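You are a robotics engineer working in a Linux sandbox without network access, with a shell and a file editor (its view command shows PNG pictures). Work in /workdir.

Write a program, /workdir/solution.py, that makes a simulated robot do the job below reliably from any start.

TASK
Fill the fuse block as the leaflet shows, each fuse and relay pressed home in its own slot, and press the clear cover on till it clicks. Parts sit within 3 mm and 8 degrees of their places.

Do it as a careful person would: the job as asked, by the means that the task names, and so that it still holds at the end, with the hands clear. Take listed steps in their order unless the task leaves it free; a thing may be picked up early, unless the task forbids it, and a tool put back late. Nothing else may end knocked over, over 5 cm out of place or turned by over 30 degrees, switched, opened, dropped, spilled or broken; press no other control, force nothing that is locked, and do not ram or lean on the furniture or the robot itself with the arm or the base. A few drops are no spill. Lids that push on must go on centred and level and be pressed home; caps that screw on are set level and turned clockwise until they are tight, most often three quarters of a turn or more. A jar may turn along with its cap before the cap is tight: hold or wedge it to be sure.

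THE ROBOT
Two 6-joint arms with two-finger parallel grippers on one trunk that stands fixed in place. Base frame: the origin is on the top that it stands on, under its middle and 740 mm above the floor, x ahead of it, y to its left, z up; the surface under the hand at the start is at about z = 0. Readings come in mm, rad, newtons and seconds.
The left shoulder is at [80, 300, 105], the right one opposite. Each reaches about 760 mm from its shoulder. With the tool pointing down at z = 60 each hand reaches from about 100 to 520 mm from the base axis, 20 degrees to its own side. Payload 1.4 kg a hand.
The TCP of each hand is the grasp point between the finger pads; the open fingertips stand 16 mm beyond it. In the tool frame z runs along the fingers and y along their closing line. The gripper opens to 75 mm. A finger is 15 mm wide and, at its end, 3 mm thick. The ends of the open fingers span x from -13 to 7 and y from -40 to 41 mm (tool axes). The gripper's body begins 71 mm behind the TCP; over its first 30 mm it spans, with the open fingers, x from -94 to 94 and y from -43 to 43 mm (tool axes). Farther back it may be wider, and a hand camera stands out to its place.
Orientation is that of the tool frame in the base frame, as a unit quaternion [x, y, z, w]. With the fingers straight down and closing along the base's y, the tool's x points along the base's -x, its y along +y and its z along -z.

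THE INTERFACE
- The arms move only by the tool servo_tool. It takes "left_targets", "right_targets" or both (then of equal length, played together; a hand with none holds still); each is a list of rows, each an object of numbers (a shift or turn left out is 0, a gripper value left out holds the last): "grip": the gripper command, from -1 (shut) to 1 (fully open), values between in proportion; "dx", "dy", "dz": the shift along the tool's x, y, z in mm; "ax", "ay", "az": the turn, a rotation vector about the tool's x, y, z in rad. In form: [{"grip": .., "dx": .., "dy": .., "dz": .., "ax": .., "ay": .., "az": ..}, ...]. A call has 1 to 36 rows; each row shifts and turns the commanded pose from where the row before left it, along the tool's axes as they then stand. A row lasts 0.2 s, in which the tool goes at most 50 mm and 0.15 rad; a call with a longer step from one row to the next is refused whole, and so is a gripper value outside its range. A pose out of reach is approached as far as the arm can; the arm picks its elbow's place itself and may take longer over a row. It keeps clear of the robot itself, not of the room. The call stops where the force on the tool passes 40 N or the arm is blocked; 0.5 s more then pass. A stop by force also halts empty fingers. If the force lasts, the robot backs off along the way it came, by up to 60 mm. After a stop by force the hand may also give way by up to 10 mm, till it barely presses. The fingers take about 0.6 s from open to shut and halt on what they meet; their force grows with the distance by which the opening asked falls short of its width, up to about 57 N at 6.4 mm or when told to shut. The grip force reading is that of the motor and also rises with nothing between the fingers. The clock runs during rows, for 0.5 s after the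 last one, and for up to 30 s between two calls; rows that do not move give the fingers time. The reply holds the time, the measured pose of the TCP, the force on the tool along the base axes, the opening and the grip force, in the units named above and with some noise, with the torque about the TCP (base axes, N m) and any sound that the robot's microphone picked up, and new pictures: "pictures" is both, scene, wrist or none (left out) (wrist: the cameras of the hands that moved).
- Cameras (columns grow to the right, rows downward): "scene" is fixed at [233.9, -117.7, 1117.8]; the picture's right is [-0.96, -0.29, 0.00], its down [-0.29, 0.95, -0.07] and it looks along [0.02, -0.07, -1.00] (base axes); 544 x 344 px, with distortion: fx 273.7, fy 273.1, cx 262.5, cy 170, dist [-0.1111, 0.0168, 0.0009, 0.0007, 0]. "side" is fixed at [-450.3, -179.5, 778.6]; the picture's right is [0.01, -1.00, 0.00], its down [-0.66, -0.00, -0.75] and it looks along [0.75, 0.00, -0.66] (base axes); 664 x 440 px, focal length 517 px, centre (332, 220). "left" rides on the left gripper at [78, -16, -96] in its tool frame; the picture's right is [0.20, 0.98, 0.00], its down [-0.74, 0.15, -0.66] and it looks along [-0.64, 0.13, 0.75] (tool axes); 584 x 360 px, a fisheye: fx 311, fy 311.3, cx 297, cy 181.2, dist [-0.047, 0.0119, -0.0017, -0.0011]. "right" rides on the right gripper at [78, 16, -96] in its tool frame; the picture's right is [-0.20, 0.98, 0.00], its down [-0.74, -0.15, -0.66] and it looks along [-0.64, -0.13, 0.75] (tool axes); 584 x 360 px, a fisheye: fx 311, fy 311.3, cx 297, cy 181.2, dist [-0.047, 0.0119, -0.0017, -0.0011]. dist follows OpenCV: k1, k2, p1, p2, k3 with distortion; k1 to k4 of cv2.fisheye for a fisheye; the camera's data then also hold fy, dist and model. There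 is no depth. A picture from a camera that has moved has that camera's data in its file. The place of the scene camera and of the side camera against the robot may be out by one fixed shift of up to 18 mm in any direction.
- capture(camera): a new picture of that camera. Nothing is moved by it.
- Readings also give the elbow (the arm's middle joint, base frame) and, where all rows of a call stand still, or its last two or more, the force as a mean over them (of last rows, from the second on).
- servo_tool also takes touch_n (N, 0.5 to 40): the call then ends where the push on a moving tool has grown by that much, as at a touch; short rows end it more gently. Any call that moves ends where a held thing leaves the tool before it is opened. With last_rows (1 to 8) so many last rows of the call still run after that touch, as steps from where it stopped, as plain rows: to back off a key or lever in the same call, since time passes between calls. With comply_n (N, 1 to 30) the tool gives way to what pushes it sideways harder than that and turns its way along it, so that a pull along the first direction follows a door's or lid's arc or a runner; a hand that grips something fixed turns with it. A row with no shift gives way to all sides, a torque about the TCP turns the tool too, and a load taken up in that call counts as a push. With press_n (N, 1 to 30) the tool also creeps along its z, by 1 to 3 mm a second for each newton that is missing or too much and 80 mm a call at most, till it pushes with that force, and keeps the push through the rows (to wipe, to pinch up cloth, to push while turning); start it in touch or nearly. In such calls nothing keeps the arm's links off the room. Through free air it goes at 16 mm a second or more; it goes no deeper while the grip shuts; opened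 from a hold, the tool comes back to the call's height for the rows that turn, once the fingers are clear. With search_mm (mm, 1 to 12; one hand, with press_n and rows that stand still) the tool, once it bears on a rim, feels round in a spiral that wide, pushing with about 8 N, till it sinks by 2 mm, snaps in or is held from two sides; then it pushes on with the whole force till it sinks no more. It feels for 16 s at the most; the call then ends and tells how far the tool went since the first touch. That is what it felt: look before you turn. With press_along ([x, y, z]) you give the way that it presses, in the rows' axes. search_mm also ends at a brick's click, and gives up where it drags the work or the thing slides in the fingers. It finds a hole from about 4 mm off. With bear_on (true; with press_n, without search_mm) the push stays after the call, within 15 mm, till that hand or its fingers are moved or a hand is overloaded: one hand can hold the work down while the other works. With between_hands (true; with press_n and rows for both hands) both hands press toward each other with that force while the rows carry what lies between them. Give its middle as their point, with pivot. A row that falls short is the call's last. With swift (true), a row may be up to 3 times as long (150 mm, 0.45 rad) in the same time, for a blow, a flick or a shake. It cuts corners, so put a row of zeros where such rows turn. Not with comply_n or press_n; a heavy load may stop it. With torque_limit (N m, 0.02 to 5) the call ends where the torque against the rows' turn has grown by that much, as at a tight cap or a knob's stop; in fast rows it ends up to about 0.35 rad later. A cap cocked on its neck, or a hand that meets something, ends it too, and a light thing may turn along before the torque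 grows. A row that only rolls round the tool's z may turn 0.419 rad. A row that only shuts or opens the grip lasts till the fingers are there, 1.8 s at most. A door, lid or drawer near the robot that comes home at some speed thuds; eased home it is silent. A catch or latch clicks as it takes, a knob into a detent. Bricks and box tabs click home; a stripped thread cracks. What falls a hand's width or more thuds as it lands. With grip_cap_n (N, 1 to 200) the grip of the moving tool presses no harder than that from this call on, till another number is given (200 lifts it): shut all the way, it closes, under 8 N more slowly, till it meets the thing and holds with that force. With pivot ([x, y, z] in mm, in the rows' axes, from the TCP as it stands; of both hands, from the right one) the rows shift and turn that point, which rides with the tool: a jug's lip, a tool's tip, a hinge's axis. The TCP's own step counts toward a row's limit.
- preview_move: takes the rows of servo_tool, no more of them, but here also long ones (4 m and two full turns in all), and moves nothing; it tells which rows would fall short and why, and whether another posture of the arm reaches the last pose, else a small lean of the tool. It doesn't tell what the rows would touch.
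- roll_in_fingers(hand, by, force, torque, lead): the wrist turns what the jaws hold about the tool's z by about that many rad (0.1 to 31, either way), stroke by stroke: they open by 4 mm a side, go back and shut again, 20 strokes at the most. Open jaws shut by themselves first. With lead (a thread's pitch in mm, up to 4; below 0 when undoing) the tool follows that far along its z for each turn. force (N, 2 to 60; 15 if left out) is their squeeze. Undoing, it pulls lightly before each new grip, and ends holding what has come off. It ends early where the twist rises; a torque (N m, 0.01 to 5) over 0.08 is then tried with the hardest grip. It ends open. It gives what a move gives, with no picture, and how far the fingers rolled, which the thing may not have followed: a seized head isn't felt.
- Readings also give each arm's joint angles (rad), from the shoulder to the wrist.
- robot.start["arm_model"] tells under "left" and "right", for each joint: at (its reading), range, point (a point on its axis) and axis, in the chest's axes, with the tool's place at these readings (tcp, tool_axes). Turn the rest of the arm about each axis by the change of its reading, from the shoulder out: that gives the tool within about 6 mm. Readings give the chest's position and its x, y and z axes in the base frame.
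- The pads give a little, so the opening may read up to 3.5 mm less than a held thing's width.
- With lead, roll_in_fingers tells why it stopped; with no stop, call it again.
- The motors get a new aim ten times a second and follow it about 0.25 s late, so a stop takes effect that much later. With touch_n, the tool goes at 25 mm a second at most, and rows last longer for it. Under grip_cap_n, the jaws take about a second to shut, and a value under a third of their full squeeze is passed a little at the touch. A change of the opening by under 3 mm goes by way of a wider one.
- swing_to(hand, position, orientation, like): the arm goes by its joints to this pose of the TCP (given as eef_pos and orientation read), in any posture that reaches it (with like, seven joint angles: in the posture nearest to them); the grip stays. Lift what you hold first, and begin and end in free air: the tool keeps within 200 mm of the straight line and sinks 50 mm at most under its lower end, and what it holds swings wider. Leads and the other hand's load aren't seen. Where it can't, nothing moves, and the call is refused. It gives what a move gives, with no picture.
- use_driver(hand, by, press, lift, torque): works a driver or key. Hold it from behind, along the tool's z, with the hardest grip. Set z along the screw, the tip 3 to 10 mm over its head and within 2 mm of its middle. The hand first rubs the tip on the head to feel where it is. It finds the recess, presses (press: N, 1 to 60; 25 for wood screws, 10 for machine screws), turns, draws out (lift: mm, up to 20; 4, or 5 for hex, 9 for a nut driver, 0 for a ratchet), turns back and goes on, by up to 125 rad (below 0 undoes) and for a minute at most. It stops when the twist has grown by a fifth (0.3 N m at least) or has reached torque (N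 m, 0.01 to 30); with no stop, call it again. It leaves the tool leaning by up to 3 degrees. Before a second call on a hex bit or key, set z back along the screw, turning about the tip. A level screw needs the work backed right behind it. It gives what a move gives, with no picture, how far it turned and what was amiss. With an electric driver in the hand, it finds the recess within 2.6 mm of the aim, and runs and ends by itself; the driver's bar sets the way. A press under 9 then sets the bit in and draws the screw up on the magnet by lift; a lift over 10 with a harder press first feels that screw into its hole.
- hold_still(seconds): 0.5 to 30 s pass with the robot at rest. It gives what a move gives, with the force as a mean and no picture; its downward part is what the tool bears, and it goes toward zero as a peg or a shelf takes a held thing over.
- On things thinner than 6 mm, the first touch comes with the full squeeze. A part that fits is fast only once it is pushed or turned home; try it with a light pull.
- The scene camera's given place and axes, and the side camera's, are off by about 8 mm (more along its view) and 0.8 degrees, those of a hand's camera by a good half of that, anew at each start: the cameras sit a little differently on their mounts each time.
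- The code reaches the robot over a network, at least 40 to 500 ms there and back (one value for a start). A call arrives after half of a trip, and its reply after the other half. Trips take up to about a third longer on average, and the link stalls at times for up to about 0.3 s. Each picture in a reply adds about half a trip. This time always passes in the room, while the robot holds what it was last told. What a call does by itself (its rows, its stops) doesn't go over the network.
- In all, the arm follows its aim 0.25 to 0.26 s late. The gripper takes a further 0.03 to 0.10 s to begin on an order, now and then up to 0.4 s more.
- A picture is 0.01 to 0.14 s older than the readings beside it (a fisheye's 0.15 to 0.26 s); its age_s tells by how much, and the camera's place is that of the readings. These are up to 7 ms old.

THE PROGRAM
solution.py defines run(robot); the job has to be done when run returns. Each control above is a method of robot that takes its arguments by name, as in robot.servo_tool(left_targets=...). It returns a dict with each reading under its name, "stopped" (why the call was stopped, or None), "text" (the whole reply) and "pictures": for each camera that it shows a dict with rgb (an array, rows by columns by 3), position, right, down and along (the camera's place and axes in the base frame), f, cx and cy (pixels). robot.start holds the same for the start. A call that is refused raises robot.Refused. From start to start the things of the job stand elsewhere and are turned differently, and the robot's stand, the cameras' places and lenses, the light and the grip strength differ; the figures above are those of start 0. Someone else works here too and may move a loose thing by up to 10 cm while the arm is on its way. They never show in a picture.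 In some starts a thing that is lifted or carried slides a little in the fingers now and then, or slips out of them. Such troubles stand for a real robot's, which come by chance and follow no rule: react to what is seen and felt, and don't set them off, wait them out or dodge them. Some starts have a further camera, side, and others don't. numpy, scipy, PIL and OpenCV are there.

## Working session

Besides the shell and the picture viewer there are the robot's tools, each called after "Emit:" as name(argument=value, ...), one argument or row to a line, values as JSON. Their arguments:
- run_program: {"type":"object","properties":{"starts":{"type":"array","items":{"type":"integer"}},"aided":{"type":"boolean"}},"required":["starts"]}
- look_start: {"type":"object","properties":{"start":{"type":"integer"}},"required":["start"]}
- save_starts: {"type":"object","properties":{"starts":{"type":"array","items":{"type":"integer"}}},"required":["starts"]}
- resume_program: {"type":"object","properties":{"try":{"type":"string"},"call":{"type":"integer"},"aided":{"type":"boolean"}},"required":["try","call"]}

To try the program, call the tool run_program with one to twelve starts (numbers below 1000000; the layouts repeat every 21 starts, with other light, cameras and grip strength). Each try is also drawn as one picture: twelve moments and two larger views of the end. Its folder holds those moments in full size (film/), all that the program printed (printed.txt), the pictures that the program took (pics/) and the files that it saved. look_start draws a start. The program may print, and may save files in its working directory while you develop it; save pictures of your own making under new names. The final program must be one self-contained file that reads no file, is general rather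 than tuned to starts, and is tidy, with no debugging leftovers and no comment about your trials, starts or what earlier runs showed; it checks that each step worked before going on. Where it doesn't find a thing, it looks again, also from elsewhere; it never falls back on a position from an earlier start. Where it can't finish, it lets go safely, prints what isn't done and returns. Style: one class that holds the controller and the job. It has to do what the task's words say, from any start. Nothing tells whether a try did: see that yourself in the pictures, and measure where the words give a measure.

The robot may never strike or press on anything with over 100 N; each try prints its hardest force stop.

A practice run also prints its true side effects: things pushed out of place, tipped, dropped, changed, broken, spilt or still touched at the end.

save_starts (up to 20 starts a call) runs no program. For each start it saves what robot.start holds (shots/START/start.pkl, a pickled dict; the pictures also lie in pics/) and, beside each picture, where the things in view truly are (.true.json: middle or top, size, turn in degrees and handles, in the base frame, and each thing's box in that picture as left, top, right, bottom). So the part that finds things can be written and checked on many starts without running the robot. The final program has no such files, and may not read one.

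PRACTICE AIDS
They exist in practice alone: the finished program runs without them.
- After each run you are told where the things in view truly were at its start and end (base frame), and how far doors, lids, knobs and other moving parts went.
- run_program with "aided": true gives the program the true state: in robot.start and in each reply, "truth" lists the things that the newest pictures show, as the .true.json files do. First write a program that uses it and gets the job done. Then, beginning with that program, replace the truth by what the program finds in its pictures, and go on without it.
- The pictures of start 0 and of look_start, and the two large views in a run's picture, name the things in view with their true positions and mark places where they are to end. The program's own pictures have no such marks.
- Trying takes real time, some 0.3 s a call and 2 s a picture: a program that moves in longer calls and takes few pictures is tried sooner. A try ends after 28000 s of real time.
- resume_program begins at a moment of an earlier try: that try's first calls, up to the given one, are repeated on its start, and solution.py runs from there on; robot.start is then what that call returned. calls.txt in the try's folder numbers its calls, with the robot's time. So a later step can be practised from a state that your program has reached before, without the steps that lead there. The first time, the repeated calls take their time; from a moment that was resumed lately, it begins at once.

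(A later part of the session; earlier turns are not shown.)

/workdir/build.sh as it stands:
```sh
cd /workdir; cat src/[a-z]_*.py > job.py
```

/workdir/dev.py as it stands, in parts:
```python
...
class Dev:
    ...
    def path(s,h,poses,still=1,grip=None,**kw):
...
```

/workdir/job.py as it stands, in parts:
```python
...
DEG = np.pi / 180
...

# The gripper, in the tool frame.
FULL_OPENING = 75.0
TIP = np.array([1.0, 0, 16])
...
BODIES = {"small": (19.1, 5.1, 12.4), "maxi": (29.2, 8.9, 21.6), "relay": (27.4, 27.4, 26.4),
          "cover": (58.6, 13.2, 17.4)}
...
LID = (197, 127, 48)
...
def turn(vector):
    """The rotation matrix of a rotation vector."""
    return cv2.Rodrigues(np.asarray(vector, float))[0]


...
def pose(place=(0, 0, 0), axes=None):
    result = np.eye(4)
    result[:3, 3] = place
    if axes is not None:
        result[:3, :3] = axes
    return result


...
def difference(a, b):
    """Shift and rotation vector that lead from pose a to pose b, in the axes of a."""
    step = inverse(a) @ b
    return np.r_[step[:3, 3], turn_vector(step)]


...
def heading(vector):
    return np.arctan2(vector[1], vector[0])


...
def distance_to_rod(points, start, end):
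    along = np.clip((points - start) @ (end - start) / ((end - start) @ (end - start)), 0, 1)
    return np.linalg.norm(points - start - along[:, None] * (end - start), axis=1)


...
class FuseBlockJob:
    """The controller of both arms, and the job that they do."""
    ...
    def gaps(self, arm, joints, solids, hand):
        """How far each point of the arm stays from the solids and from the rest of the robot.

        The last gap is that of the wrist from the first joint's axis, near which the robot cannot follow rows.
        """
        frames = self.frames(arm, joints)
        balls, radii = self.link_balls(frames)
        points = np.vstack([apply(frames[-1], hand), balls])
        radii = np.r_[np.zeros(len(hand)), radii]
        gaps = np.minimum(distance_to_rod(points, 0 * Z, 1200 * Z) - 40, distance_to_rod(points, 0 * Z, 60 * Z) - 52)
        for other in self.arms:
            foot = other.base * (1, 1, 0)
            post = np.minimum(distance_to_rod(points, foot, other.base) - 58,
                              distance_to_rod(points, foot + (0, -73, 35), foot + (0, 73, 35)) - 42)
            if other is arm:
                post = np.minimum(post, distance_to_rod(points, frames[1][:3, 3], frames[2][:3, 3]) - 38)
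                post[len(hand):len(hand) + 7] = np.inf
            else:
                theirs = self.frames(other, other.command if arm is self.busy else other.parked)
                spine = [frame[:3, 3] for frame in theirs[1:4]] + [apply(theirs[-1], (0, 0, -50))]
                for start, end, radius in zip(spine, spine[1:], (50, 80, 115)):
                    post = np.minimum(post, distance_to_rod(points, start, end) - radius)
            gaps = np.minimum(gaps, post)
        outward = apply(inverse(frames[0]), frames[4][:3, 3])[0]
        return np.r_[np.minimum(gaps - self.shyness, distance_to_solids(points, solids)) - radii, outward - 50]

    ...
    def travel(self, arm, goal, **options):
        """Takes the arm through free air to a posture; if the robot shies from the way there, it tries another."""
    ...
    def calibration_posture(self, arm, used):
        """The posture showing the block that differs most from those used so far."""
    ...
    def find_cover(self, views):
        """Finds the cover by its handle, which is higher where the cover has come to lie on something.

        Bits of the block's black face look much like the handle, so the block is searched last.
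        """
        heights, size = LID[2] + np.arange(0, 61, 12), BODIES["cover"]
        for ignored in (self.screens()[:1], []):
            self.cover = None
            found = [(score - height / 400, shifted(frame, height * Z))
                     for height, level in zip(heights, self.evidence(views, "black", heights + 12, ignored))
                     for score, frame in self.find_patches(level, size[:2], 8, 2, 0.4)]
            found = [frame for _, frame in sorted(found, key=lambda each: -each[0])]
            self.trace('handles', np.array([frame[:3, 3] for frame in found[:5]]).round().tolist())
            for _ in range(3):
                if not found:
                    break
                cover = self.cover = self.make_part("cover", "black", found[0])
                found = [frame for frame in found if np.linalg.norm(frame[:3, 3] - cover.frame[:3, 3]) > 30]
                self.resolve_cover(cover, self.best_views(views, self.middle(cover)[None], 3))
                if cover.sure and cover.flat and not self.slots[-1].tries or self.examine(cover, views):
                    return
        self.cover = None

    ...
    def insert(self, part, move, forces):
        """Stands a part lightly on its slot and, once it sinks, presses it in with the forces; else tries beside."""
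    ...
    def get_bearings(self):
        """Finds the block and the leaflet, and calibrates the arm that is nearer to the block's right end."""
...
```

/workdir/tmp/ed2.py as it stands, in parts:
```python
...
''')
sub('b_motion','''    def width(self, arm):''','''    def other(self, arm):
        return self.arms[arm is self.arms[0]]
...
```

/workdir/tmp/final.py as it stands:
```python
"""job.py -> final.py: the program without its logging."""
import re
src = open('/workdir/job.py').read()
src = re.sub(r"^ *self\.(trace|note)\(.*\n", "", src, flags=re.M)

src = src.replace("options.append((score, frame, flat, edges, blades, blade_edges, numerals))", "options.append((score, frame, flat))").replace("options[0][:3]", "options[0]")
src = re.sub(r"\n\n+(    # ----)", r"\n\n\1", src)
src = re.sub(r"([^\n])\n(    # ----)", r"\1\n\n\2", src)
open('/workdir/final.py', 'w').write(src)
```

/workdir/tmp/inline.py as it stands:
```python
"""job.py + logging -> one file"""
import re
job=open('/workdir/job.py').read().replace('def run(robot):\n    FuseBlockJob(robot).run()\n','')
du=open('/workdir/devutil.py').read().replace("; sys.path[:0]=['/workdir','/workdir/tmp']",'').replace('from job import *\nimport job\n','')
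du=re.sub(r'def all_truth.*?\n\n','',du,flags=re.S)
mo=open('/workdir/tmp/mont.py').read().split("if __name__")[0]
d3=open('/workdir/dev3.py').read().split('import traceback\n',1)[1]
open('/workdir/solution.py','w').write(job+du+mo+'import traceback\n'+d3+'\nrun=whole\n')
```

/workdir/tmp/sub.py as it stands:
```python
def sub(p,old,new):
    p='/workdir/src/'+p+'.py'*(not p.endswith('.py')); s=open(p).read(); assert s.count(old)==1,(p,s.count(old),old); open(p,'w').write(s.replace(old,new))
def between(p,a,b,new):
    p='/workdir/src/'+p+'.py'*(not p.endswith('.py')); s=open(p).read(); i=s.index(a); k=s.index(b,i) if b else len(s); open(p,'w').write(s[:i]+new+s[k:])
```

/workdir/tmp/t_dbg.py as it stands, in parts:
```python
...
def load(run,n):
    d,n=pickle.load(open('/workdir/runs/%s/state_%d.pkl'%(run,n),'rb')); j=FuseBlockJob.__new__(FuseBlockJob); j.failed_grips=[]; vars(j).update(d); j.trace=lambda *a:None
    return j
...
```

```bash
cd /workdir; python3 - <<'EOF'
import sys; sys.path.insert(0,'tmp')
from sub import *
sub('a_head','''
# The gripper, in the tool frame.''','''TRUNK = np.array([  # rods as x and z of both ends, and radius: the foot, the space over it, the mast, the head
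    (0, 0, 0, 60, 52), (0, 0, 0, 1200, 40), (-10, 130, -150, 530, 40), (-140, 600, -110, 670, 100)])

# The gripper, in the tool frame.''')
sub('b_motion','''        gaps = np.minimum(distance_to_rod(points, 0 * Z, 1200 * Z) - 40, distance_to_rod(points, 0 * Z, 60 * Z) - 52)
''','''        gaps = np.min([distance_to_rod(points, x0 * X + z0 * Z, x1 * X + z1 * Z) - radius
                       for x0, z0, x1, z1, radius in TRUNK], 0)
''')
sub('f_find','''            found = [frame for _, frame in sorted(found, key=lambda each: -each[0])]
''','''            found = [frame for _, frame in sorted(found, key=lambda each: -each[0])
                     if np.linalg.norm(posts - frame[:2, 3], axis=1).min() > 95]
''')
sub('f_find','''        heights, size = LID[2] + np.arange(0, 61, 12), BODIES["cover"]
''','''        heights, size = LID[2] + np.arange(0, 61, 12), BODIES["cover"]
        posts = np.array([(0, 0)] + [arm.base[:2] for arm in self.arms])
''')
EOF
sh build.sh; python3 tmp/lint.py job.py; cd tmp; time python3 t_plan2.py $(seq 0 20) > plan_055.txt; diff <(sed 's/[0-9.]* *s$//' plan_after.txt) <(sed 's/[0-9.]* *s$//' plan_055.txt) | head -40; head -3 plan_055.txt
```

```text
3,6c3,6
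< 2 d251 sy+0:x35/33T,x0/0F,x40/50S-70,x0/0 sr-70:z17/15F,x40/50 mg+58:x15/15F,x40/50S-58,x0/0 mo+0:x35v/35F,x45/45 mg-58:x5/5F,x40/50 rw-58:-- 4
< 3 d324 sy+0:x35v/35F,x45/45 sb+35:x10/10F,x40/50 mg-58:x10/10F,x40/50 mo+0:x10/10F,x40/50 mg+58:x35/55 rw-58:y25/25 cb+0:y50v/50F,y0/0 4
< 4 d324 sb+35:x0/0F,x40/50 sr+70:z0/0F,x40/50 mg-58:x0/0F,x40/50 mo+0:x0/0F,x40/50 mg+58:x0/0F,x40/50 rw-58:~y46v/45T,[c8.3 o14]y35/45T,y0/0 rg+58:y0/0T,y35/45T,y0/0 cb+0:y40v/40F,y5/5 9
< 5 d253 sr+70:x35v/35S-70,x0/0 sb-35:Hx5/5T,x0/0F,x40/50 sr-70:z20/20F,x40/50 mg+58:z40v/40F,x40/50S-58,x0/0 mo+0:x17/5F,x40/50 mg-58:x5/5F,x40/50 4
---
> 2 d251 sy+0:x35/33T,x0/0F,x40/50S-70,x0/0 sr-70:z17/15F,x40/50 mg+58:x15/15F,x40/50S-58,x0/0 mo+0:x35v/35F,x45/45 mg-58:x5/5F,x40/50 rw-58:-- 5
> 3 d324 sy+0:x35v/35F,x45/45 sb+35:x10/10F,x40/50 mg-58:x10/10F,x40/50 mo+0:x10/10F,x40/50 mg+58:x0/0F,x40/50 rw-58:y25/25 cb+0:y50v/50F,y0/0 5
> 4 d324 sb+35:x0/0F,x40/50 sr+70:z0/0F,x40/50 mg-58:x0/0F,x40/50 mo+0:x0/0F,x40/50 mg+58:x0/0F,x40/50 rw-58:~y46v/45T,[c8.3 o14]y35/45T,y0/0 rg+58:y0/0T,y35/45T,y0/0 cb+0:y40v/40F,y5/5 13
> 5 d253 sr+70:x35v/35S-70,x0/0 sb-35:Hx5/5T,x0/0F,x40/50 sr-70:z20/20F,x40/50 mg+58:z40v/40F,x40/50S-58,x0/0 mo+0:x17/5F,x40/50 mg-58:x5/5F,x40/50 5
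8c8
< 7 d302 mg-58:x0/0F,x40/50 mo+0:x0/0F,x40/50 mg+58:x0/0F,x40/50 cb+0:y50v/50F,y0/0 3
---
> 7 d302 mg-58:x0/0F,x40/50 mo+0:x0/0F,x40/50 mg+58:x0/0F,x40/50 cb+0:y50v/50F,y0/0 4
13c13
< 12 d274 sy+0:z10/10F,x45/45S-70,x0/0 sr-70:~x30v/30F,[c6.8 o14]x40/50 mg+58:z30v/30F,x45/45 mo+0:x0/0F,x35/55 mg-58:x0/0F,x40/50 rg+0:y0/0T,y35/45T,x5/5 cb+0:y25/25 6
---
> 12 d274 sy+0:z10/10F,x45/45S-70,x0/0 sr-70:~x30v/30F,[c6.8 o14]x40/50 mg+58:z30v/30F,x45/45 mo+0:x0/0F,x35/55 mg-58:x0/0F,x40/50 rg+0:y0/0T,y35/45T,x5/5 cb+0:y25/25 7
15,17c15,17
< 14 d257 mo+0:x5/5F,x40/50 mg-58:x35/55 mg+58:z25/25F,x40/50 rg+58:-- cb+0:y40v/40F,y10/10 2
< 15 d331 sy+0:-- sr+70:x20/20F,x40/50 mg-58:x10/10F,x40/50 mo+0:x12/10F,x40/50 mg+58:x35/55 rg+0:y40v/40 rg+58:y5/5T,x0/0 cb+0:y60v/60F,y10/10 5
< 16 d308 sb+35:x25/25 mg+58:Hz25/25F,x40/50 mo+0:z40v/40F,x40/50 mg-58:~x4/20F,[c1.5 o14]x45/45 cb+0:y25/25 3
---
> 14 d257 mo+0:x5/5F,x40/50 mg-58:x35/55 mg+58:z25/25F,x40/50 rg+58:-- cb+0:y40v/40F,y10/10 3
> 15 d331 sy+0:-- sr+70:x20/20F,x40/50 mg-58:x10/10F,x40/50 mo+0:x12/10F,x40/50 mg+58:x35/55 rg+0:y40v/40 rg+58:y5/5T,x0/0 cb+0:y60v/60F,y10/10 6
> 16 d308 sb+35:x25/25 mg+58:Hz25/25F,x40/50 mo+0:z40v/40F,x40/50 mg-58:~x4/20F,[c1.5 o14]x45/45 cb+0:y25/25 4
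20,21c20,21
< 19 d229 mg+58:~x5/5F,[c1.3 o14]x40/50S-58,x0/0 mo+0:x0/0F,x40/50 mg-58:x0/0F,x40/50 rg+0:x25/55T,y0/0 4
< 20 d324 sr+70:x10/10F,x40/50 mg-58:x10/10F,x40/50 mo+0:x0/0F,x40/50 mg+58:~z11/10T,[c4.4 o5]x35/55 cb+0:x50v/50F,y0/0 8
---
> 19 d229 mg+58:~x5/5F,[c1.3 o14]x40/50S-58,x0/0 mo+0:x0/0F,x40/50 mg-58:x0/0F,x40/50 rg+0:x25/55T,y0/0 5
> 20 d324 sr+70:x10/10F,x40/50 mg-58:x10/10F,x40/50 mo+0:x0/0F,x40/50 mg+58:~z11/10T,[c4.4 o5]x35/55 cb+0:x50v/50F,y0/0 10
0 d287 sy+0:y40/40 mo+0:z30v/30T,x35/55 mg+58:x0/0F,x45/45 rg+58:y30v/30T,x0/0 6
1 d239 sy+0:x30v/30 mg+58:x0/0F,x40/50S-58,x0/0 mo+0:z25/25F,x40/50 mg-58:x5/5F,x40/50 3
2 d251 sy+0:x35/33T,x0/0F,x40/50S-70,x0/0 sr-70:z17/15F,x40/50 mg+58:x15/15F,x40/50S-58,x0/0 mo+0:x35v/35F,x45/45 mg-58:x5/5F,x40/50 rw-58:-- 5
real	1m50.871s
user	1m47.457s
sys	0m1.855s
```

```bash
cd /workdir; cp -r src src_055; python3 tmp/final.py; cp final.py final_055.py; python3 tmp/inline.py; python3 -c "import ast;ast.parse(open('solution.py').read())"
```

```text
(no output)
```

Emit:
run_program(
  starts=[1012,1015,1018,1021,1023,1028],
  aided=true,
)

```text
start 1012: the program ran to its end; ended at 1174 s after 558 calls; force stops 0; side effects: none; picture: runs/055_start1012/film.png
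truly, at the start (base frame, mm): red small fuse middle [398.0, -67.0, 10.0], turned -113.0 degrees; blue small fuse middle [187.0, -165.0, 10.0], turned -68.0 degrees; yellow small fuse middle [185.0, 113.0, 10.0], turned 54.0 degrees; blue small fuse middle [364.0, -59.0, 3.0], turned 112.0 degrees; red small fuse middle [247.0, -146.0, 3.0], turned 130.0 degrees; green maxi fuse middle [296.0, 46.0, 5.0], turned 3.0 degrees; orange maxi fuse middle [193.0, 55.0, 5.0], turned 91.0 degrees; green maxi fuse middle [345.0, -20.0, 5.0], turned 166.0 degrees; white cube relay middle [638.0, -447.0, 14.0], turned 150.0 degrees; grey cube relay middle [455.0, -519.0, 19.0], turned -38.0 degrees; grey cube relay middle [458.0, -472.0, 14.0], turned -115.0 degrees; clear fuse cover middle [609.0, -307.0, 33.0], turned 138.0 degrees; fuse holder middle [184.0, -23.0, 9.0], turned -38.0 degrees; leaflet middle [573.0, 7.0, 133.0], turned -45.0 degrees; relay holder middle [534.0, -442.0, 9.0], turned -45.0 degrees
truly, at the end (base frame, mm): red small fuse middle [296.0, -199.0, 47.0], turned -45.0 degrees; yellow small fuse middle [346.0, -248.0, 47.0], turned -45.0 degrees; blue small fuse middle [370.0, -273.0, 47.0], turned -45.0 degrees; red small fuse middle [395.0, -297.0, 47.0], turned 135.0 degrees; green maxi fuse middle [409.0, -267.0, 48.0], turned 135.0 degrees; orange maxi fuse middle [368.0, -226.0, 48.0], turned 135.0 degrees; green maxi fuse middle [327.0, -185.0, 48.0], turned 135.0 degrees; white cube relay middle [358.0, -153.0, 52.0], turned -45.0 degrees; grey cube relay middle [400.0, -194.0, 52.0], turned -45.0 degrees; grey cube relay middle [441.0, -235.0, 52.0], turned -45.0 degrees; clear fuse cover middle [375.0, -219.0, 66.0], turned 135.0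 degrees; pin holder middle [-336.0, 647.0, 10.0], turned -45.0 degrees
All parts are home and the cover is on.

start 1015: the program ran to its end; ended at 953 s after 460 calls; force stops 0; side effects: none; picture: runs/055_start1015/film.png
truly, at the start (base frame, mm): red small fuse middle [248.0, -226.0, 10.0], turned 60.0 degrees; blue small fuse middle [233.0, 145.0, 10.0], turned 147.0 degrees; yellow small fuse middle [291.0, 21.0, 10.0], turned 114.0 degrees; blue small fuse middle [165.0, 148.0, 10.0], turned 165.0 degrees; red small fuse middle [226.0, -87.0, 10.0], turned 77.0 degrees; green maxi fuse middle [297.0, -8.0, 5.0], turned 27.0 degrees; orange maxi fuse middle [267.0, 137.0, 5.0], turned 83.0 degrees; green maxi fuse middle [238.0, 44.0, 5.0], turned 94.0 degrees; white cube relay middle [437.0, -70.0, 19.0], turned 43.0 degrees; grey cube relay middle [502.0, -275.0, 19.0], turned 72.0 degrees; grey cube relay middle [410.0, -404.0, 19.0], turned 166.0 degrees; clear fuse cover middle [680.0, -349.0, 33.0], turned -156.0 degrees; relay holder middle [499.0, -407.0, 9.0], turned -45.0 degrees; fuse holder middle [145.0, 4.0, 9.0], turned -45.0 degrees; leaflet middle [558.0, 34.0, 133.0], turned -45.0 degrees
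truly, at the end (base frame, mm): red small fuse middle [360.0, -262.0, 47.0], turned 135.0 degrees; blue small fuse middle [285.0, -188.0, 47.0], turned 135.0 degrees; yellow small fuse middle [311.0, -213.0, 47.0], turned -45.0 degrees; blue small fuse middle [335.0, -238.0, 47.0], turned 135.0 degrees; red small fuse middle [261.0, -163.0, 47.0], turned 135.0 degrees; green maxi fuse middle [291.0, -150.0, 48.0], turned 135.0 degrees; orange maxi fuse middle [332.0, -191.0, 48.0], turned 135.0 degrees; green maxi fuse middle [373.0, -232.0, 48.0], turned 135.0 degrees; white cube relay middle [323.0, -118.0, 52.0], turned -45.0 degrees; grey cube relay middle [405.0, -200.0, 52.0], turned -45.0 degrees; grey cube relay middle [364.0, -159.0, 52.0], turned -45.0 degrees; clear fuse cover middle [339.0, -184.0, 66.0], turned 135.0 degrees
All parts are home and the cover is on.

start 1018: the program ran to its end; ended at 1038 s after 483 calls; force stops 0; side effects: none; picture: runs/055_start1018/film.png
truly, at the start (base frame, mm): red small fuse middle [175.0, 104.0, 10.0], turned -43.0 degrees; blue small fuse middle [375.0, -5.0, 10.0], turned -67.0 degrees; yellow small fuse middle [156.0, -106.0, 10.0], turned -125.0 degrees; blue small fuse middle [93.0, -99.0, 10.0], turned -39.0 degrees; red small fuse middle [283.0, 1.0, 10.0], turned 143.0 degrees; green maxi fuse middle [387.0, -65.0, 5.0], turned -149.0 degrees; orange maxi fuse middle [264.0, -371.0, 5.0], turned -163.0 degrees; green maxi fuse middle [111.0, -51.0, 5.0], turned 40.0 degrees; white cube relay middle [281.0, -301.0, 19.0], turned 118.0 degrees; grey cube relay middle [574.0, -218.0, 19.0], turned -126.0 degrees; grey cube relay middle [417.0, -430.0, 19.0], turned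 -123.0 degrees; clear fuse cover middle [645.0, -380.0, 33.0], turned 131.0 degrees; relay holder middle [534.0, -442.0, 9.0], turned -45.0 degrees; leaflet middle [564.0, -21.0, 133.0], turned -45.0 degrees; fuse holder middle [180.0, -32.0, 9.0], turned -45.0 degrees
truly, at the end (base frame, mm): red small fuse middle [395.0, -298.0, 47.0], turned -45.0 degrees; blue small fuse middle [321.0, -223.0, 47.0], turned 135.0 degrees; yellow small fuse middle [346.0, -248.0, 47.0], turned 135.0 degrees; blue small fuse middle [370.0, -273.0, 47.0], turned -45.0 degrees; red small fuse middle [296.0, -199.0, 47.0], turned 135.0 degrees; green maxi fuse middle [327.0, -185.0, 48.0], turned 135.0 degrees; orange maxi fuse middle [368.0, -226.0, 48.0], turned 135.0 degrees; green maxi fuse middle [409.0, -267.0, 48.0], turned 135.0 degrees; white cube relay middle [359.0, -153.0, 52.0], turned -45.0 degrees; grey cube relay middle [399.0, -194.0, 52.0], turned -45.0 degrees; grey cube relay middle [440.0, -236.0, 53.0], turned -45.0 degrees; clear fuse cover middle [375.0, -219.0, 66.0], turned 135.0 degrees
All parts are home and the cover is on.

start 1021: the program ran to its end; ended at 6 s after 2 calls; force stops 0; side effects: none; picture: runs/055_start1021/film.png
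truly, at the start (base frame, mm): red small fuse middle [463.0, -100.0, 10.0], turned -76.0 degrees; blue small fuse middle [520.0, -119.0, 10.0], turned -35.0 degrees; yellow small fuse middle [142.0, -134.0, 10.0], turned -104.0 degrees; blue small fuse middle [357.0, -15.0, 10.0], turned -167.0 degrees; red small fuse middle [165.0, 69.0, 10.0], turned -77.0 degrees; green maxi fuse middle [325.0, -52.0, 5.0], turned -143.0 degrees; orange maxi fuse middle [168.0, -191.0, 5.0], turned -17.0 degrees; green maxi fuse middle [431.0, -52.0, 5.0], turned 147.0 degrees; white cube relay middle [566.0, -322.0, 19.0], turned -41.0 degrees; grey cube relay middle [314.0, -341.0, 19.0], turned -37.0 degrees; grey cube relay middle [228.0, -308.0, 19.0], turned -126.0 degrees; clear fuse cover middle [709.0, -348.0, 33.0], turned -142.0 degrees; relay holder middle [534.0, -442.0, 9.0], turned -45.0 degrees; fuse holder middle [180.0, -32.0, 9.0], turned -45.0 degrees; leaflet middle [593.0, -1.0, 133.0], turned -45.0 degrees
truly, at the end (base frame, mm): red small fuse middle [463.0, -100.0, 10.0], turned -76.0 degrees; blue small fuse middle [520.0, -119.0, 10.0], turned -35.0 degrees; yellow small fuse middle [142.0, -134.0, 10.0], turned -104.0 degrees; blue small fuse middle [357.0, -15.0, 10.0], turned -167.0 degrees; red small fuse middle [165.0, 69.0, 10.0], turned -77.0 degrees; green maxi fuse middle [325.0, -52.0, 5.0], turned -143.0 degrees; orange maxi fuse middle [168.0, -191.0, 5.0], turned -17.0 degrees; green maxi fuse middle [431.0, -52.0, 5.0], turned 147.0 degrees; white cube relay middle [566.0, -322.0, 19.0], turned -41.0 degrees; grey cube relay middle [314.0, -341.0, 19.0], turned -37.0 degrees; grey cube relay middle [228.0, -308.0, 19.0], turned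 -126.0 degrees; clear fuse cover middle [709.0, -348.0, 33.0], turned -142.0 degrees; relay holder middle [534.0, -442.0, 9.0], turned -45.0 degrees; fuse holder middle [180.0, -32.0, 9.0], turned -45.0 degrees; leaflet middle [593.0, -1.0, 133.0], turned -45.0 degrees
Stopped: there is no clear way
Not done: red small, blue small, yellow small, blue small, red small, green maxi, orange maxi, green maxi, white relay, grey relay, grey relay, black cover

start 1023: the program ran to its end; ended at 1282 s after 521 calls; force stops 0; side effects: none; picture: runs/055_start1023/film.png
truly, at the start (base frame, mm): red small fuse middle [135.0, -153.0, 10.0], turned 95.0 degrees; blue small fuse middle [198.0, 45.0, 10.0], turned 92.0 degrees; yellow small fuse middle [88.0, 47.0, 10.0], turned -161.0 degrees; blue small fuse middle [284.0, -27.0, 10.0], turned 114.0 degrees; red small fuse middle [324.0, -306.0, 3.0], turned -102.0 degrees; green maxi fuse middle [498.0, -162.0, 5.0], turned 99.0 degrees; orange maxi fuse middle [239.0, -142.0, 7.0], turned 26.0 degrees; green maxi fuse middle [203.0, -285.0, 5.0], turned 63.0 degrees; white cube relay middle [256.0, -428.0, 19.0], turned -138.0 degrees; grey cube relay middle [503.0, -607.0, 19.0], turned 21.0 degrees; grey cube relay middle [506.0, -290.0, 19.0], turned 136.0 degrees; clear fuse cover middle [735.0, -361.0, 33.0], turned -179.0 degrees; relay holder middle [534.0, -442.0, 9.0], turned -45.0 degrees; leaflet middle [575.0, -15.0, 133.0], turned -43.0 degrees; fuse holder middle [180.0, -32.0, 9.0], turned -45.0 degrees
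truly, at the end (base frame, mm): yellow small fuse middle [346.0, -248.0, 47.0], turned 135.0 degrees; blue small fuse middle [371.0, -273.0, 47.0], turned 135.0 degrees; red small fuse middle [395.0, -298.0, 47.0], turned -45.0 degrees; green maxi fuse middle [409.0, -267.0, 49.0], turned 135.0 degrees; orange maxi fuse middle [368.0, -226.0, 48.0], turned 135.0 degrees; green maxi fuse middle [327.0, -185.0, 48.0], turned 135.0 degrees; white cube relay middle [359.0, -153.0, 52.0], turned -45.0 degrees; grey cube relay middle [400.0, -195.0, 52.0], turned -45.0 degrees; grey cube relay middle [441.0, -236.0, 52.0], turned -44.0 degrees; clear fuse cover middle [375.0, -219.0, 66.0], turned 135.0 degrees; pin holder middle [-336.0, 647.0, 10.0], turned -45.0 degrees
All parts are home and the cover is on.

start 1028: the program ran to its end; ended at 1010 s after 500 calls; force stops 0; side effects: none; picture: runs/055_start1028/film.png
truly, at the start (base frame, mm): red small fuse middle [161.0, 110.0, 10.0], turned -2.0 degrees; blue small fuse middle [499.0, -163.0, 10.0], turned 115.0 degrees; yellow small fuse middle [190.0, -191.0, 10.0], turned -119.0 degrees; blue small fuse middle [397.0, -83.0, 10.0], turned -72.0 degrees; red small fuse middle [325.0, -313.0, 3.0], turned 133.0 degrees; green maxi fuse middle [485.0, -104.0, 5.0], turned 78.0 degrees; orange maxi fuse middle [347.0, -47.0, 5.0], turned -67.0 degrees; green maxi fuse middle [422.0, -132.0, 5.0], turned 70.0 degrees; white cube relay middle [483.0, -511.0, 19.0], turned -51.0 degrees; grey cube relay middle [421.0, -438.0, 19.0], turned 16.0 degrees; grey cube relay middle [553.0, -383.0, 19.0], turned -55.0 degrees; clear fuse cover middle [655.0, -331.0, 33.0], turned -50.0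 degrees; relay holder middle [534.0, -442.0, 9.0], turned -45.0 degrees; fuse holder middle [180.0, -32.0, 9.0], turned -45.0 degrees; leaflet middle [593.0, -1.0, 133.0], turned -45.0 degrees
truly, at the end (base frame, mm): red small fuse middle [296.0, -199.0, 47.0], turned -45.0 degrees; blue small fuse middle [321.0, -224.0, 47.0], turned 135.0 degrees; yellow small fuse middle [346.0, -248.0, 47.0], turned -45.0 degrees; blue small fuse middle [370.0, -273.0, 47.0], turned -45.0 degrees; red small fuse middle [395.0, -298.0, 47.0], turned 135.0 degrees; green maxi fuse middle [327.0, -185.0, 48.0], turned 135.0 degrees; orange maxi fuse middle [368.0, -226.0, 48.0], turned 135.0 degrees; green maxi fuse middle [409.0, -267.0, 48.0], turned 135.0 degrees; white cube relay middle [359.0, -153.0, 52.0], turned -45.0 degrees; grey cube relay middle [441.0, -236.0, 52.0], turned -45.0 degrees; grey cube relay middle [400.0, -194.0, 52.0], turned -45.0 degrees; clear fuse cover middle [375.0, -219.0, 66.0], turned -45.0 degrees
green maxi: it does not lie as thought
green maxi: it does not lie as thought
green maxi: it does not lie as thought
All parts are home and the cover is on.
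```

Emit:
save_starts(
  starts=[1021,2000,2001,2002,2003,2004,2005,2006,2007,2008,2009,2010,2011,2012,2013,2014,2015,2016,2017,2018],
)

```text
shots/1021: start.pkl, pics/000_scene.true.json, pics/000_right.true.json, pics/000_left.true.json, pics/000_side.true.json
shots/2000: start.pkl, pics/000_scene.true.json, pics/000_right.true.json, pics/000_left.true.json, pics/000_side.true.json
shots/2001: start.pkl, pics/000_scene.true.json, pics/000_right.true.json, pics/000_left.true.json, pics/000_side.true.json
shots/2002: start.pkl, pics/000_scene.true.json, pics/000_right.true.json, pics/000_left.true.json, pics/000_side.true.json
shots/2003: start.pkl, pics/000_scene.true.json, pics/000_right.true.json, pics/000_left.true.json, pics/000_side.true.json
shots/2004: start.pkl, pics/000_scene.true.json, pics/000_right.true.json, pics/000_left.true.json, pics/000_side.true.json
shots/2005: start.pkl, pics/000_scene.true.json, pics/000_right.true.json, pics/000_left.true.json, pics/000_side.true.json
shots/2006: start.pkl, pics/000_scene.true.json, pics/000_right.true.json, pics/000_left.true.json, pics/000_side.true.json
shots/2007: start.pkl, pics/000_scene.true.json, pics/000_right.true.json, pics/000_left.true.json, pics/000_side.true.json
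shots/2008: start.pkl, pics/000_scene.true.json, pics/000_right.true.json, pics/000_left.true.json, pics/000_side.true.json
shots/2009: start.pkl, pics/000_scene.true.json, pics/000_right.true.json, pics/000_left.true.json, pics/000_side.true.json
shots/2010: start.pkl, pics/000_scene.true.json, pics/000_right.true.json, pics/000_left.true.json, pics/000_side.true.json
shots/2011: start.pkl, pics/000_scene.true.json, pics/000_right.true.json, pics/000_left.true.json, pics/000_side.true.json
shots/2012: start.pkl, pics/000_scene.true.json, pics/000_right.true.json, pics/000_left.true.json, pics/000_side.true.json
shots/2013: start.pkl, pics/000_scene.true.json, pics/000_right.true.json, pics/000_left.true.json, pics/000_side.true.json
shots/2014: start.pkl, pics/000_scene.true.json, pics/000_right.true.json, pics/000_left.true.json, pics/000_side.true.json
shots/2015: start.pkl, pics/000_scene.true.json, pics/000_right.true.json, pics/000_left.true.json, pics/000_side.true.json
shots/2016: start.pkl, pics/000_scene.true.json, pics/000_right.true.json, pics/000_left.true.json, pics/000_side.true.json
shots/2017: start.pkl, pics/000_scene.true.json, pics/000_right.true.json, pics/000_left.true.json, pics/000_side.true.json
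shots/2018: start.pkl, pics/000_scene.true.json, pics/000_right.true.json, pics/000_left.true.json, pics/000_side.true.json
```

```bash
cd /workdir; cp final_055.py solution.py; cat runs/055_start1021/out.txt; cat src/d_scene.py | sed -n 16,60p; cat tmp/t_park.py
```

```text
start 08:52:32
END 6 2 cpu 10 08:52:51
    def find_leaflet(self, views, middle, stages):
        """The middle of the leaflet's lower edge: where white board rises from the mat.

        Each stage gives the size of the area to search, the step and the turns to try.
        """
        images = [cv2.GaussianBlur(((view.off_mat > 0.2) * (view.colours.min(-1) > MAT[1]) * np.float32(1)
                                    - (view.off_mat < 0.15)) * view.free, (0, 0), 1) for view in views]
        slope, half = np.array([0, np.sin(LEAN), np.cos(LEAN)]), LEAFLET_SIZE[0] / 2
        row, column = np.linspace(-200, 200, 21)[:, None] * X, np.linspace(10, 130, 9)[:, None] * slope
        for size, step, yaws in stages:
            points = np.vstack([row + step * slope, column - (half - step) * X, column + (half - step) * X,
                                row - step * Y, column - (half + step) * X, column + (half + step) * X])
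            signs, places, options = np.repeat((1, -1), len(points) // 2), grid(size, 1 / step).reshape(-1, 3), []
            for yaw in yaws:
                spots = apply(middle, places[:, None] + points @ turn(Z * yaw * DEG).T)
                scores = sum(sample(image, project(view, spots)) @ signs for view, image in zip(views, images))
                options.append((scores.max(), yaw, places[scores.argmax()]))
            _, yaw, place = max(options, key=lambda option: option[0])
            middle = middle @ pose(place, turn(Z * yaw * DEG))
        return middle

import sys; sys.path[:0]=['/workdir']
from devutil import *
from cam import truth
R=pickle.load(open('tmp/bl.pkl','rb'))
for s in range(21):
    st=pickle.load(open(f'shots/{s}/start.pkl','rb')); j=FuseBlockJob(Record(start=st)); j.block,j.leaflet=R[s]; o=[]; t0=time.time()
    L=[t for t in truth(s) if t['name']=='leaflet'][0]; F=pose((*L['centre'][:2],0),turn(Z*L['yaw']*DEG))@pose((0,-96.5,0))
    TS=[solid(F@pose(axes=turn(-X*27*DEG)),(-210,-1,0),(210,3,298))]
    a=j.arms[0 if s==14 else 1]; h=j.hand_points(a,0); P=[a.command]
    def send(arm,path,**k):
        for q in path: P.extend(np.linspace(P[-1],q,3)); arm.command=q
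        return True
    j.send=send; j.width=lambda a:0
    j.draw_in(a); n=len(P); j.park(a)
    g=[round(j.room(a,q,TS,h)) for q in P]; w=[round(j.room(a,q,j.backdrop()[1:],h)) for q in P]
    print(s,j.tool(a,P[0])[:3,3].round(),'leaf',g[0],min(g[:n]),min(g[n:]),'wall',w[0],min(w[:n]),min(w[n:]),len(P)//3,round(time.time()-t0,1))
```

View /workdir/runs/055_start1021/film.png

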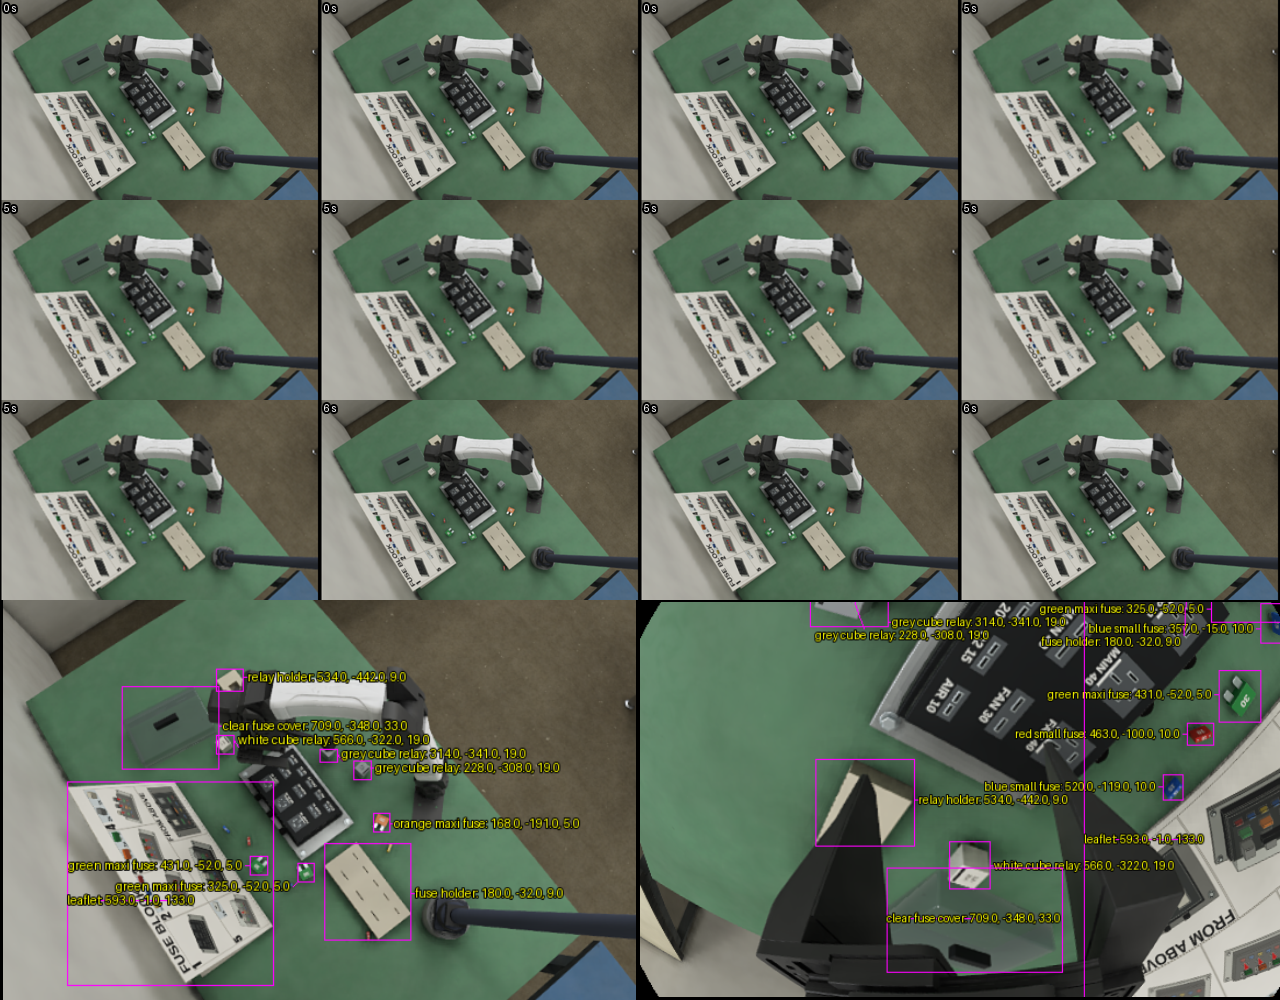

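```bash
cd /workdir; cat > tmp/t_boot.py <<'EOF'
import sys,glob,json,os; sys.path[:0]=['/workdir']
from devutil import *
from multiprocessing import Pool
LAY={}
def truth_of(s):
    T=[]
    for k in range(s%21,40,21):
        for f in glob.glob('/workdir/shots/%d/pics/*.true.json'%k):
            d=json.load(open(f)); T+=d if isinstance(d,list) else d.get('things',d.get('truth',[]))
    return T
def one(s):
    cv2.setNumThreads(1)
    st=pickle.load(open('/workdir/shots/%d/start.pkl'%s,'rb')); j=FuseBlockJob(Record(start=st)); j.trace=lambda *a:None
    P=[]
    def send(arm,path,**k):
        for q in path: P.append((arm,q)); arm.command=arm.joints=q
        return True
    j.send=send; j.width=lambda a:a.opening
    def calibrate(arm):
        used=[]
        for _ in range(3):
            used.append(j.calibration_posture(arm,used)); j.travel(arm,used[-1])
        raise StopIteration
    j.calibrate=calibrate; t0=time.time()
    try: j.get_bearings()
    except StopIteration: res='ok'
    except Setback as e: res='FAIL '+str(e)
    L=[t for t in truth_of(s) if t['name']=='leaflet']; lf=''
    if L:
        L=L[0]; F=pose((*L['centre'][:2],0),turn(Z*L['yaw']*DEG))@pose((0,-96.5,0)); d=difference(F,j.leaflet); lf='leaf %s %.0f'%(d[:2].round(),d[5]/DEG)
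    return '%d L%d %s block %s %.0f %s %s %.0fs'%(s,s%21,res,j.block[:2,3].round(),heading(j.block[:,0])/DEG,lf,j.worker.name,time.time()-t0)
if __name__=='__main__':
    S=[int(a) for a in sys.argv[1:]] or sorted(int(d) for d in os.listdir('/workdir/shots') if int(d)>=1000)
    with Pool(2) as p:
        for r in p.imap(one,S): print(r,flush=True)
EOF
OMP_NUM_THREADS=1 python3 tmp/t_boot.py; head -c 600 shots/1021/pics/000_scene.true.json
```

```text
1000 L13 FAIL there is no clear way block [ 370. -246.] -45 leaf [  7. -16.] -0 right 8s
1001 L14 ok block [314. 290.] -90 leaf [-14.   8.] -1 left 4s
1002 L15 ok block [ 383. -222.] -45 leaf [8. 4.] -0 right 5s
1003 L16 ok block [ 302. -115.] -90 leaf [-8. -8.] -0 right 3s
1004 L17 ok block [ 384. -230.] -45 leaf [10. -0.] -1 right 5s
1005 L18 ok block [ 300. -199.] -90 leaf [-28.  -6.] -0 right 3s
1006 L19 ok block [ 281. -169.] -90 leaf [-5. 23.] -0 right 3s
1007 L20 ok block [ 361. -202.] -45 leaf [-18.   4.] -0 right 5s
1008 L0 ok block [ 282. -135.] -45 leaf [-25.  -3.] -0 right 5s
1009 L1 ok block [ 267. -179.] -90 leaf [ 2. 13.] 1 right 3s
1010 L2 ok block [ 347. -233.] -90 leaf [13. 40.] -0 right 3s
1011 L3 ok block [ 384. -228.] -45 leaf [9. 1.] -0 right 4s
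1021 L13 FAIL there is no clear way block [ 349. -236.] -45 leaf [ -7. -28.] -1 right 8s
2000 L5 ok block [ 298. -200.] -90 leaf [-18. -12.] -1 right 4s
2001 L6 ok block [ 370. -228.] -45 leaf [ 3. -8.] -0 right 8s
2002 L7 ok block [ 326. -181.] -45 leaf [-8. -5.] -1 right 5s
2003 L8 ok block [ 380. -226.] -45 leaf [12.  2.] -1 right 5s
2004 L9 ok block [ 400. -240.] -45 leaf [32.  0.] 1 right 4s
2005 L10 ok block [ 402. -222.] -45 leaf [16. 21.] 1 right 4s
2006 L11 ok block [ 369. -174.] -45 leaf [ 7. 36.] -0 right 4s
2007 L12 ok block [ 307. -222.] -90 leaf [-3.  1.] -1 right 4s
2008 L13 ok block [ 387. -231.] -45 leaf [13.  2.] -0 right 5s
2009 L14 ok block [288. 264.] -90 leaf [ 14. -23.] -0 left 4s
2010 L15 ok block [ 382. -201.] -45 leaf [-12.  19.] -1 right 6s
2011 L16 ok block [ 312. -105.] -90 leaf [-17.   7.] -1 right 4s
2012 L17 ok block [ 368. -218.] -45 leaf [2. 1.] -1 right 6s
2013 L18 ok block [ 302. -207.] -90 leaf [-8. -8.] -1 right 4s
2014 L19 ok block [ 262. -188.] -90 leaf [21. -1.] -0 right 4s
2015 L20 ok block [ 365. -233.] -45 leaf [  2. -15.] -0 right 6s
2016 L0 ok block [ 292. -119.] -45 leaf [-34.  19.] -0 right 4s
2017 L1 ok block [ 281. -157.] -90 leaf [-12.  27.] -1 right 4s
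2018 L2 ok block [ 304. -233.] -90 leaf [16. -3.] 1 right 4s
{"time_s": 0.0, "things": [{"name": "red small fuse", "centre": [463.0, -100.0, 10.0], "size": [19.0, 5.0, 19.0], "yaw": -76.0, "tilt": 0, "foot_top_z": [0.0, 19.0]}, {"name": "blue small fuse", "centre": [520.0, -119.0, 10.0], "size": [19.0, 5.0, 19.0], "yaw": -35.0, "tilt": 0, "foot_top_z": [0.0, 19.0]}, {"name": "yellow small fuse", "centre": [142.0, -134.0, 10.0], "size": [19.0, 5.0, 19.0], "yaw": -104.0, "tilt": 0, "foot_top_z": [0.0, 19.0]}, {"name": "blue small fuse", "centre": [357.0, -15.0, 10.0], "size": [19.0, 5.0, 19.0], "yaw": -167.0, "tilt": 0, "foot_top_z": [0.0, 19.0]}, {"name"
```

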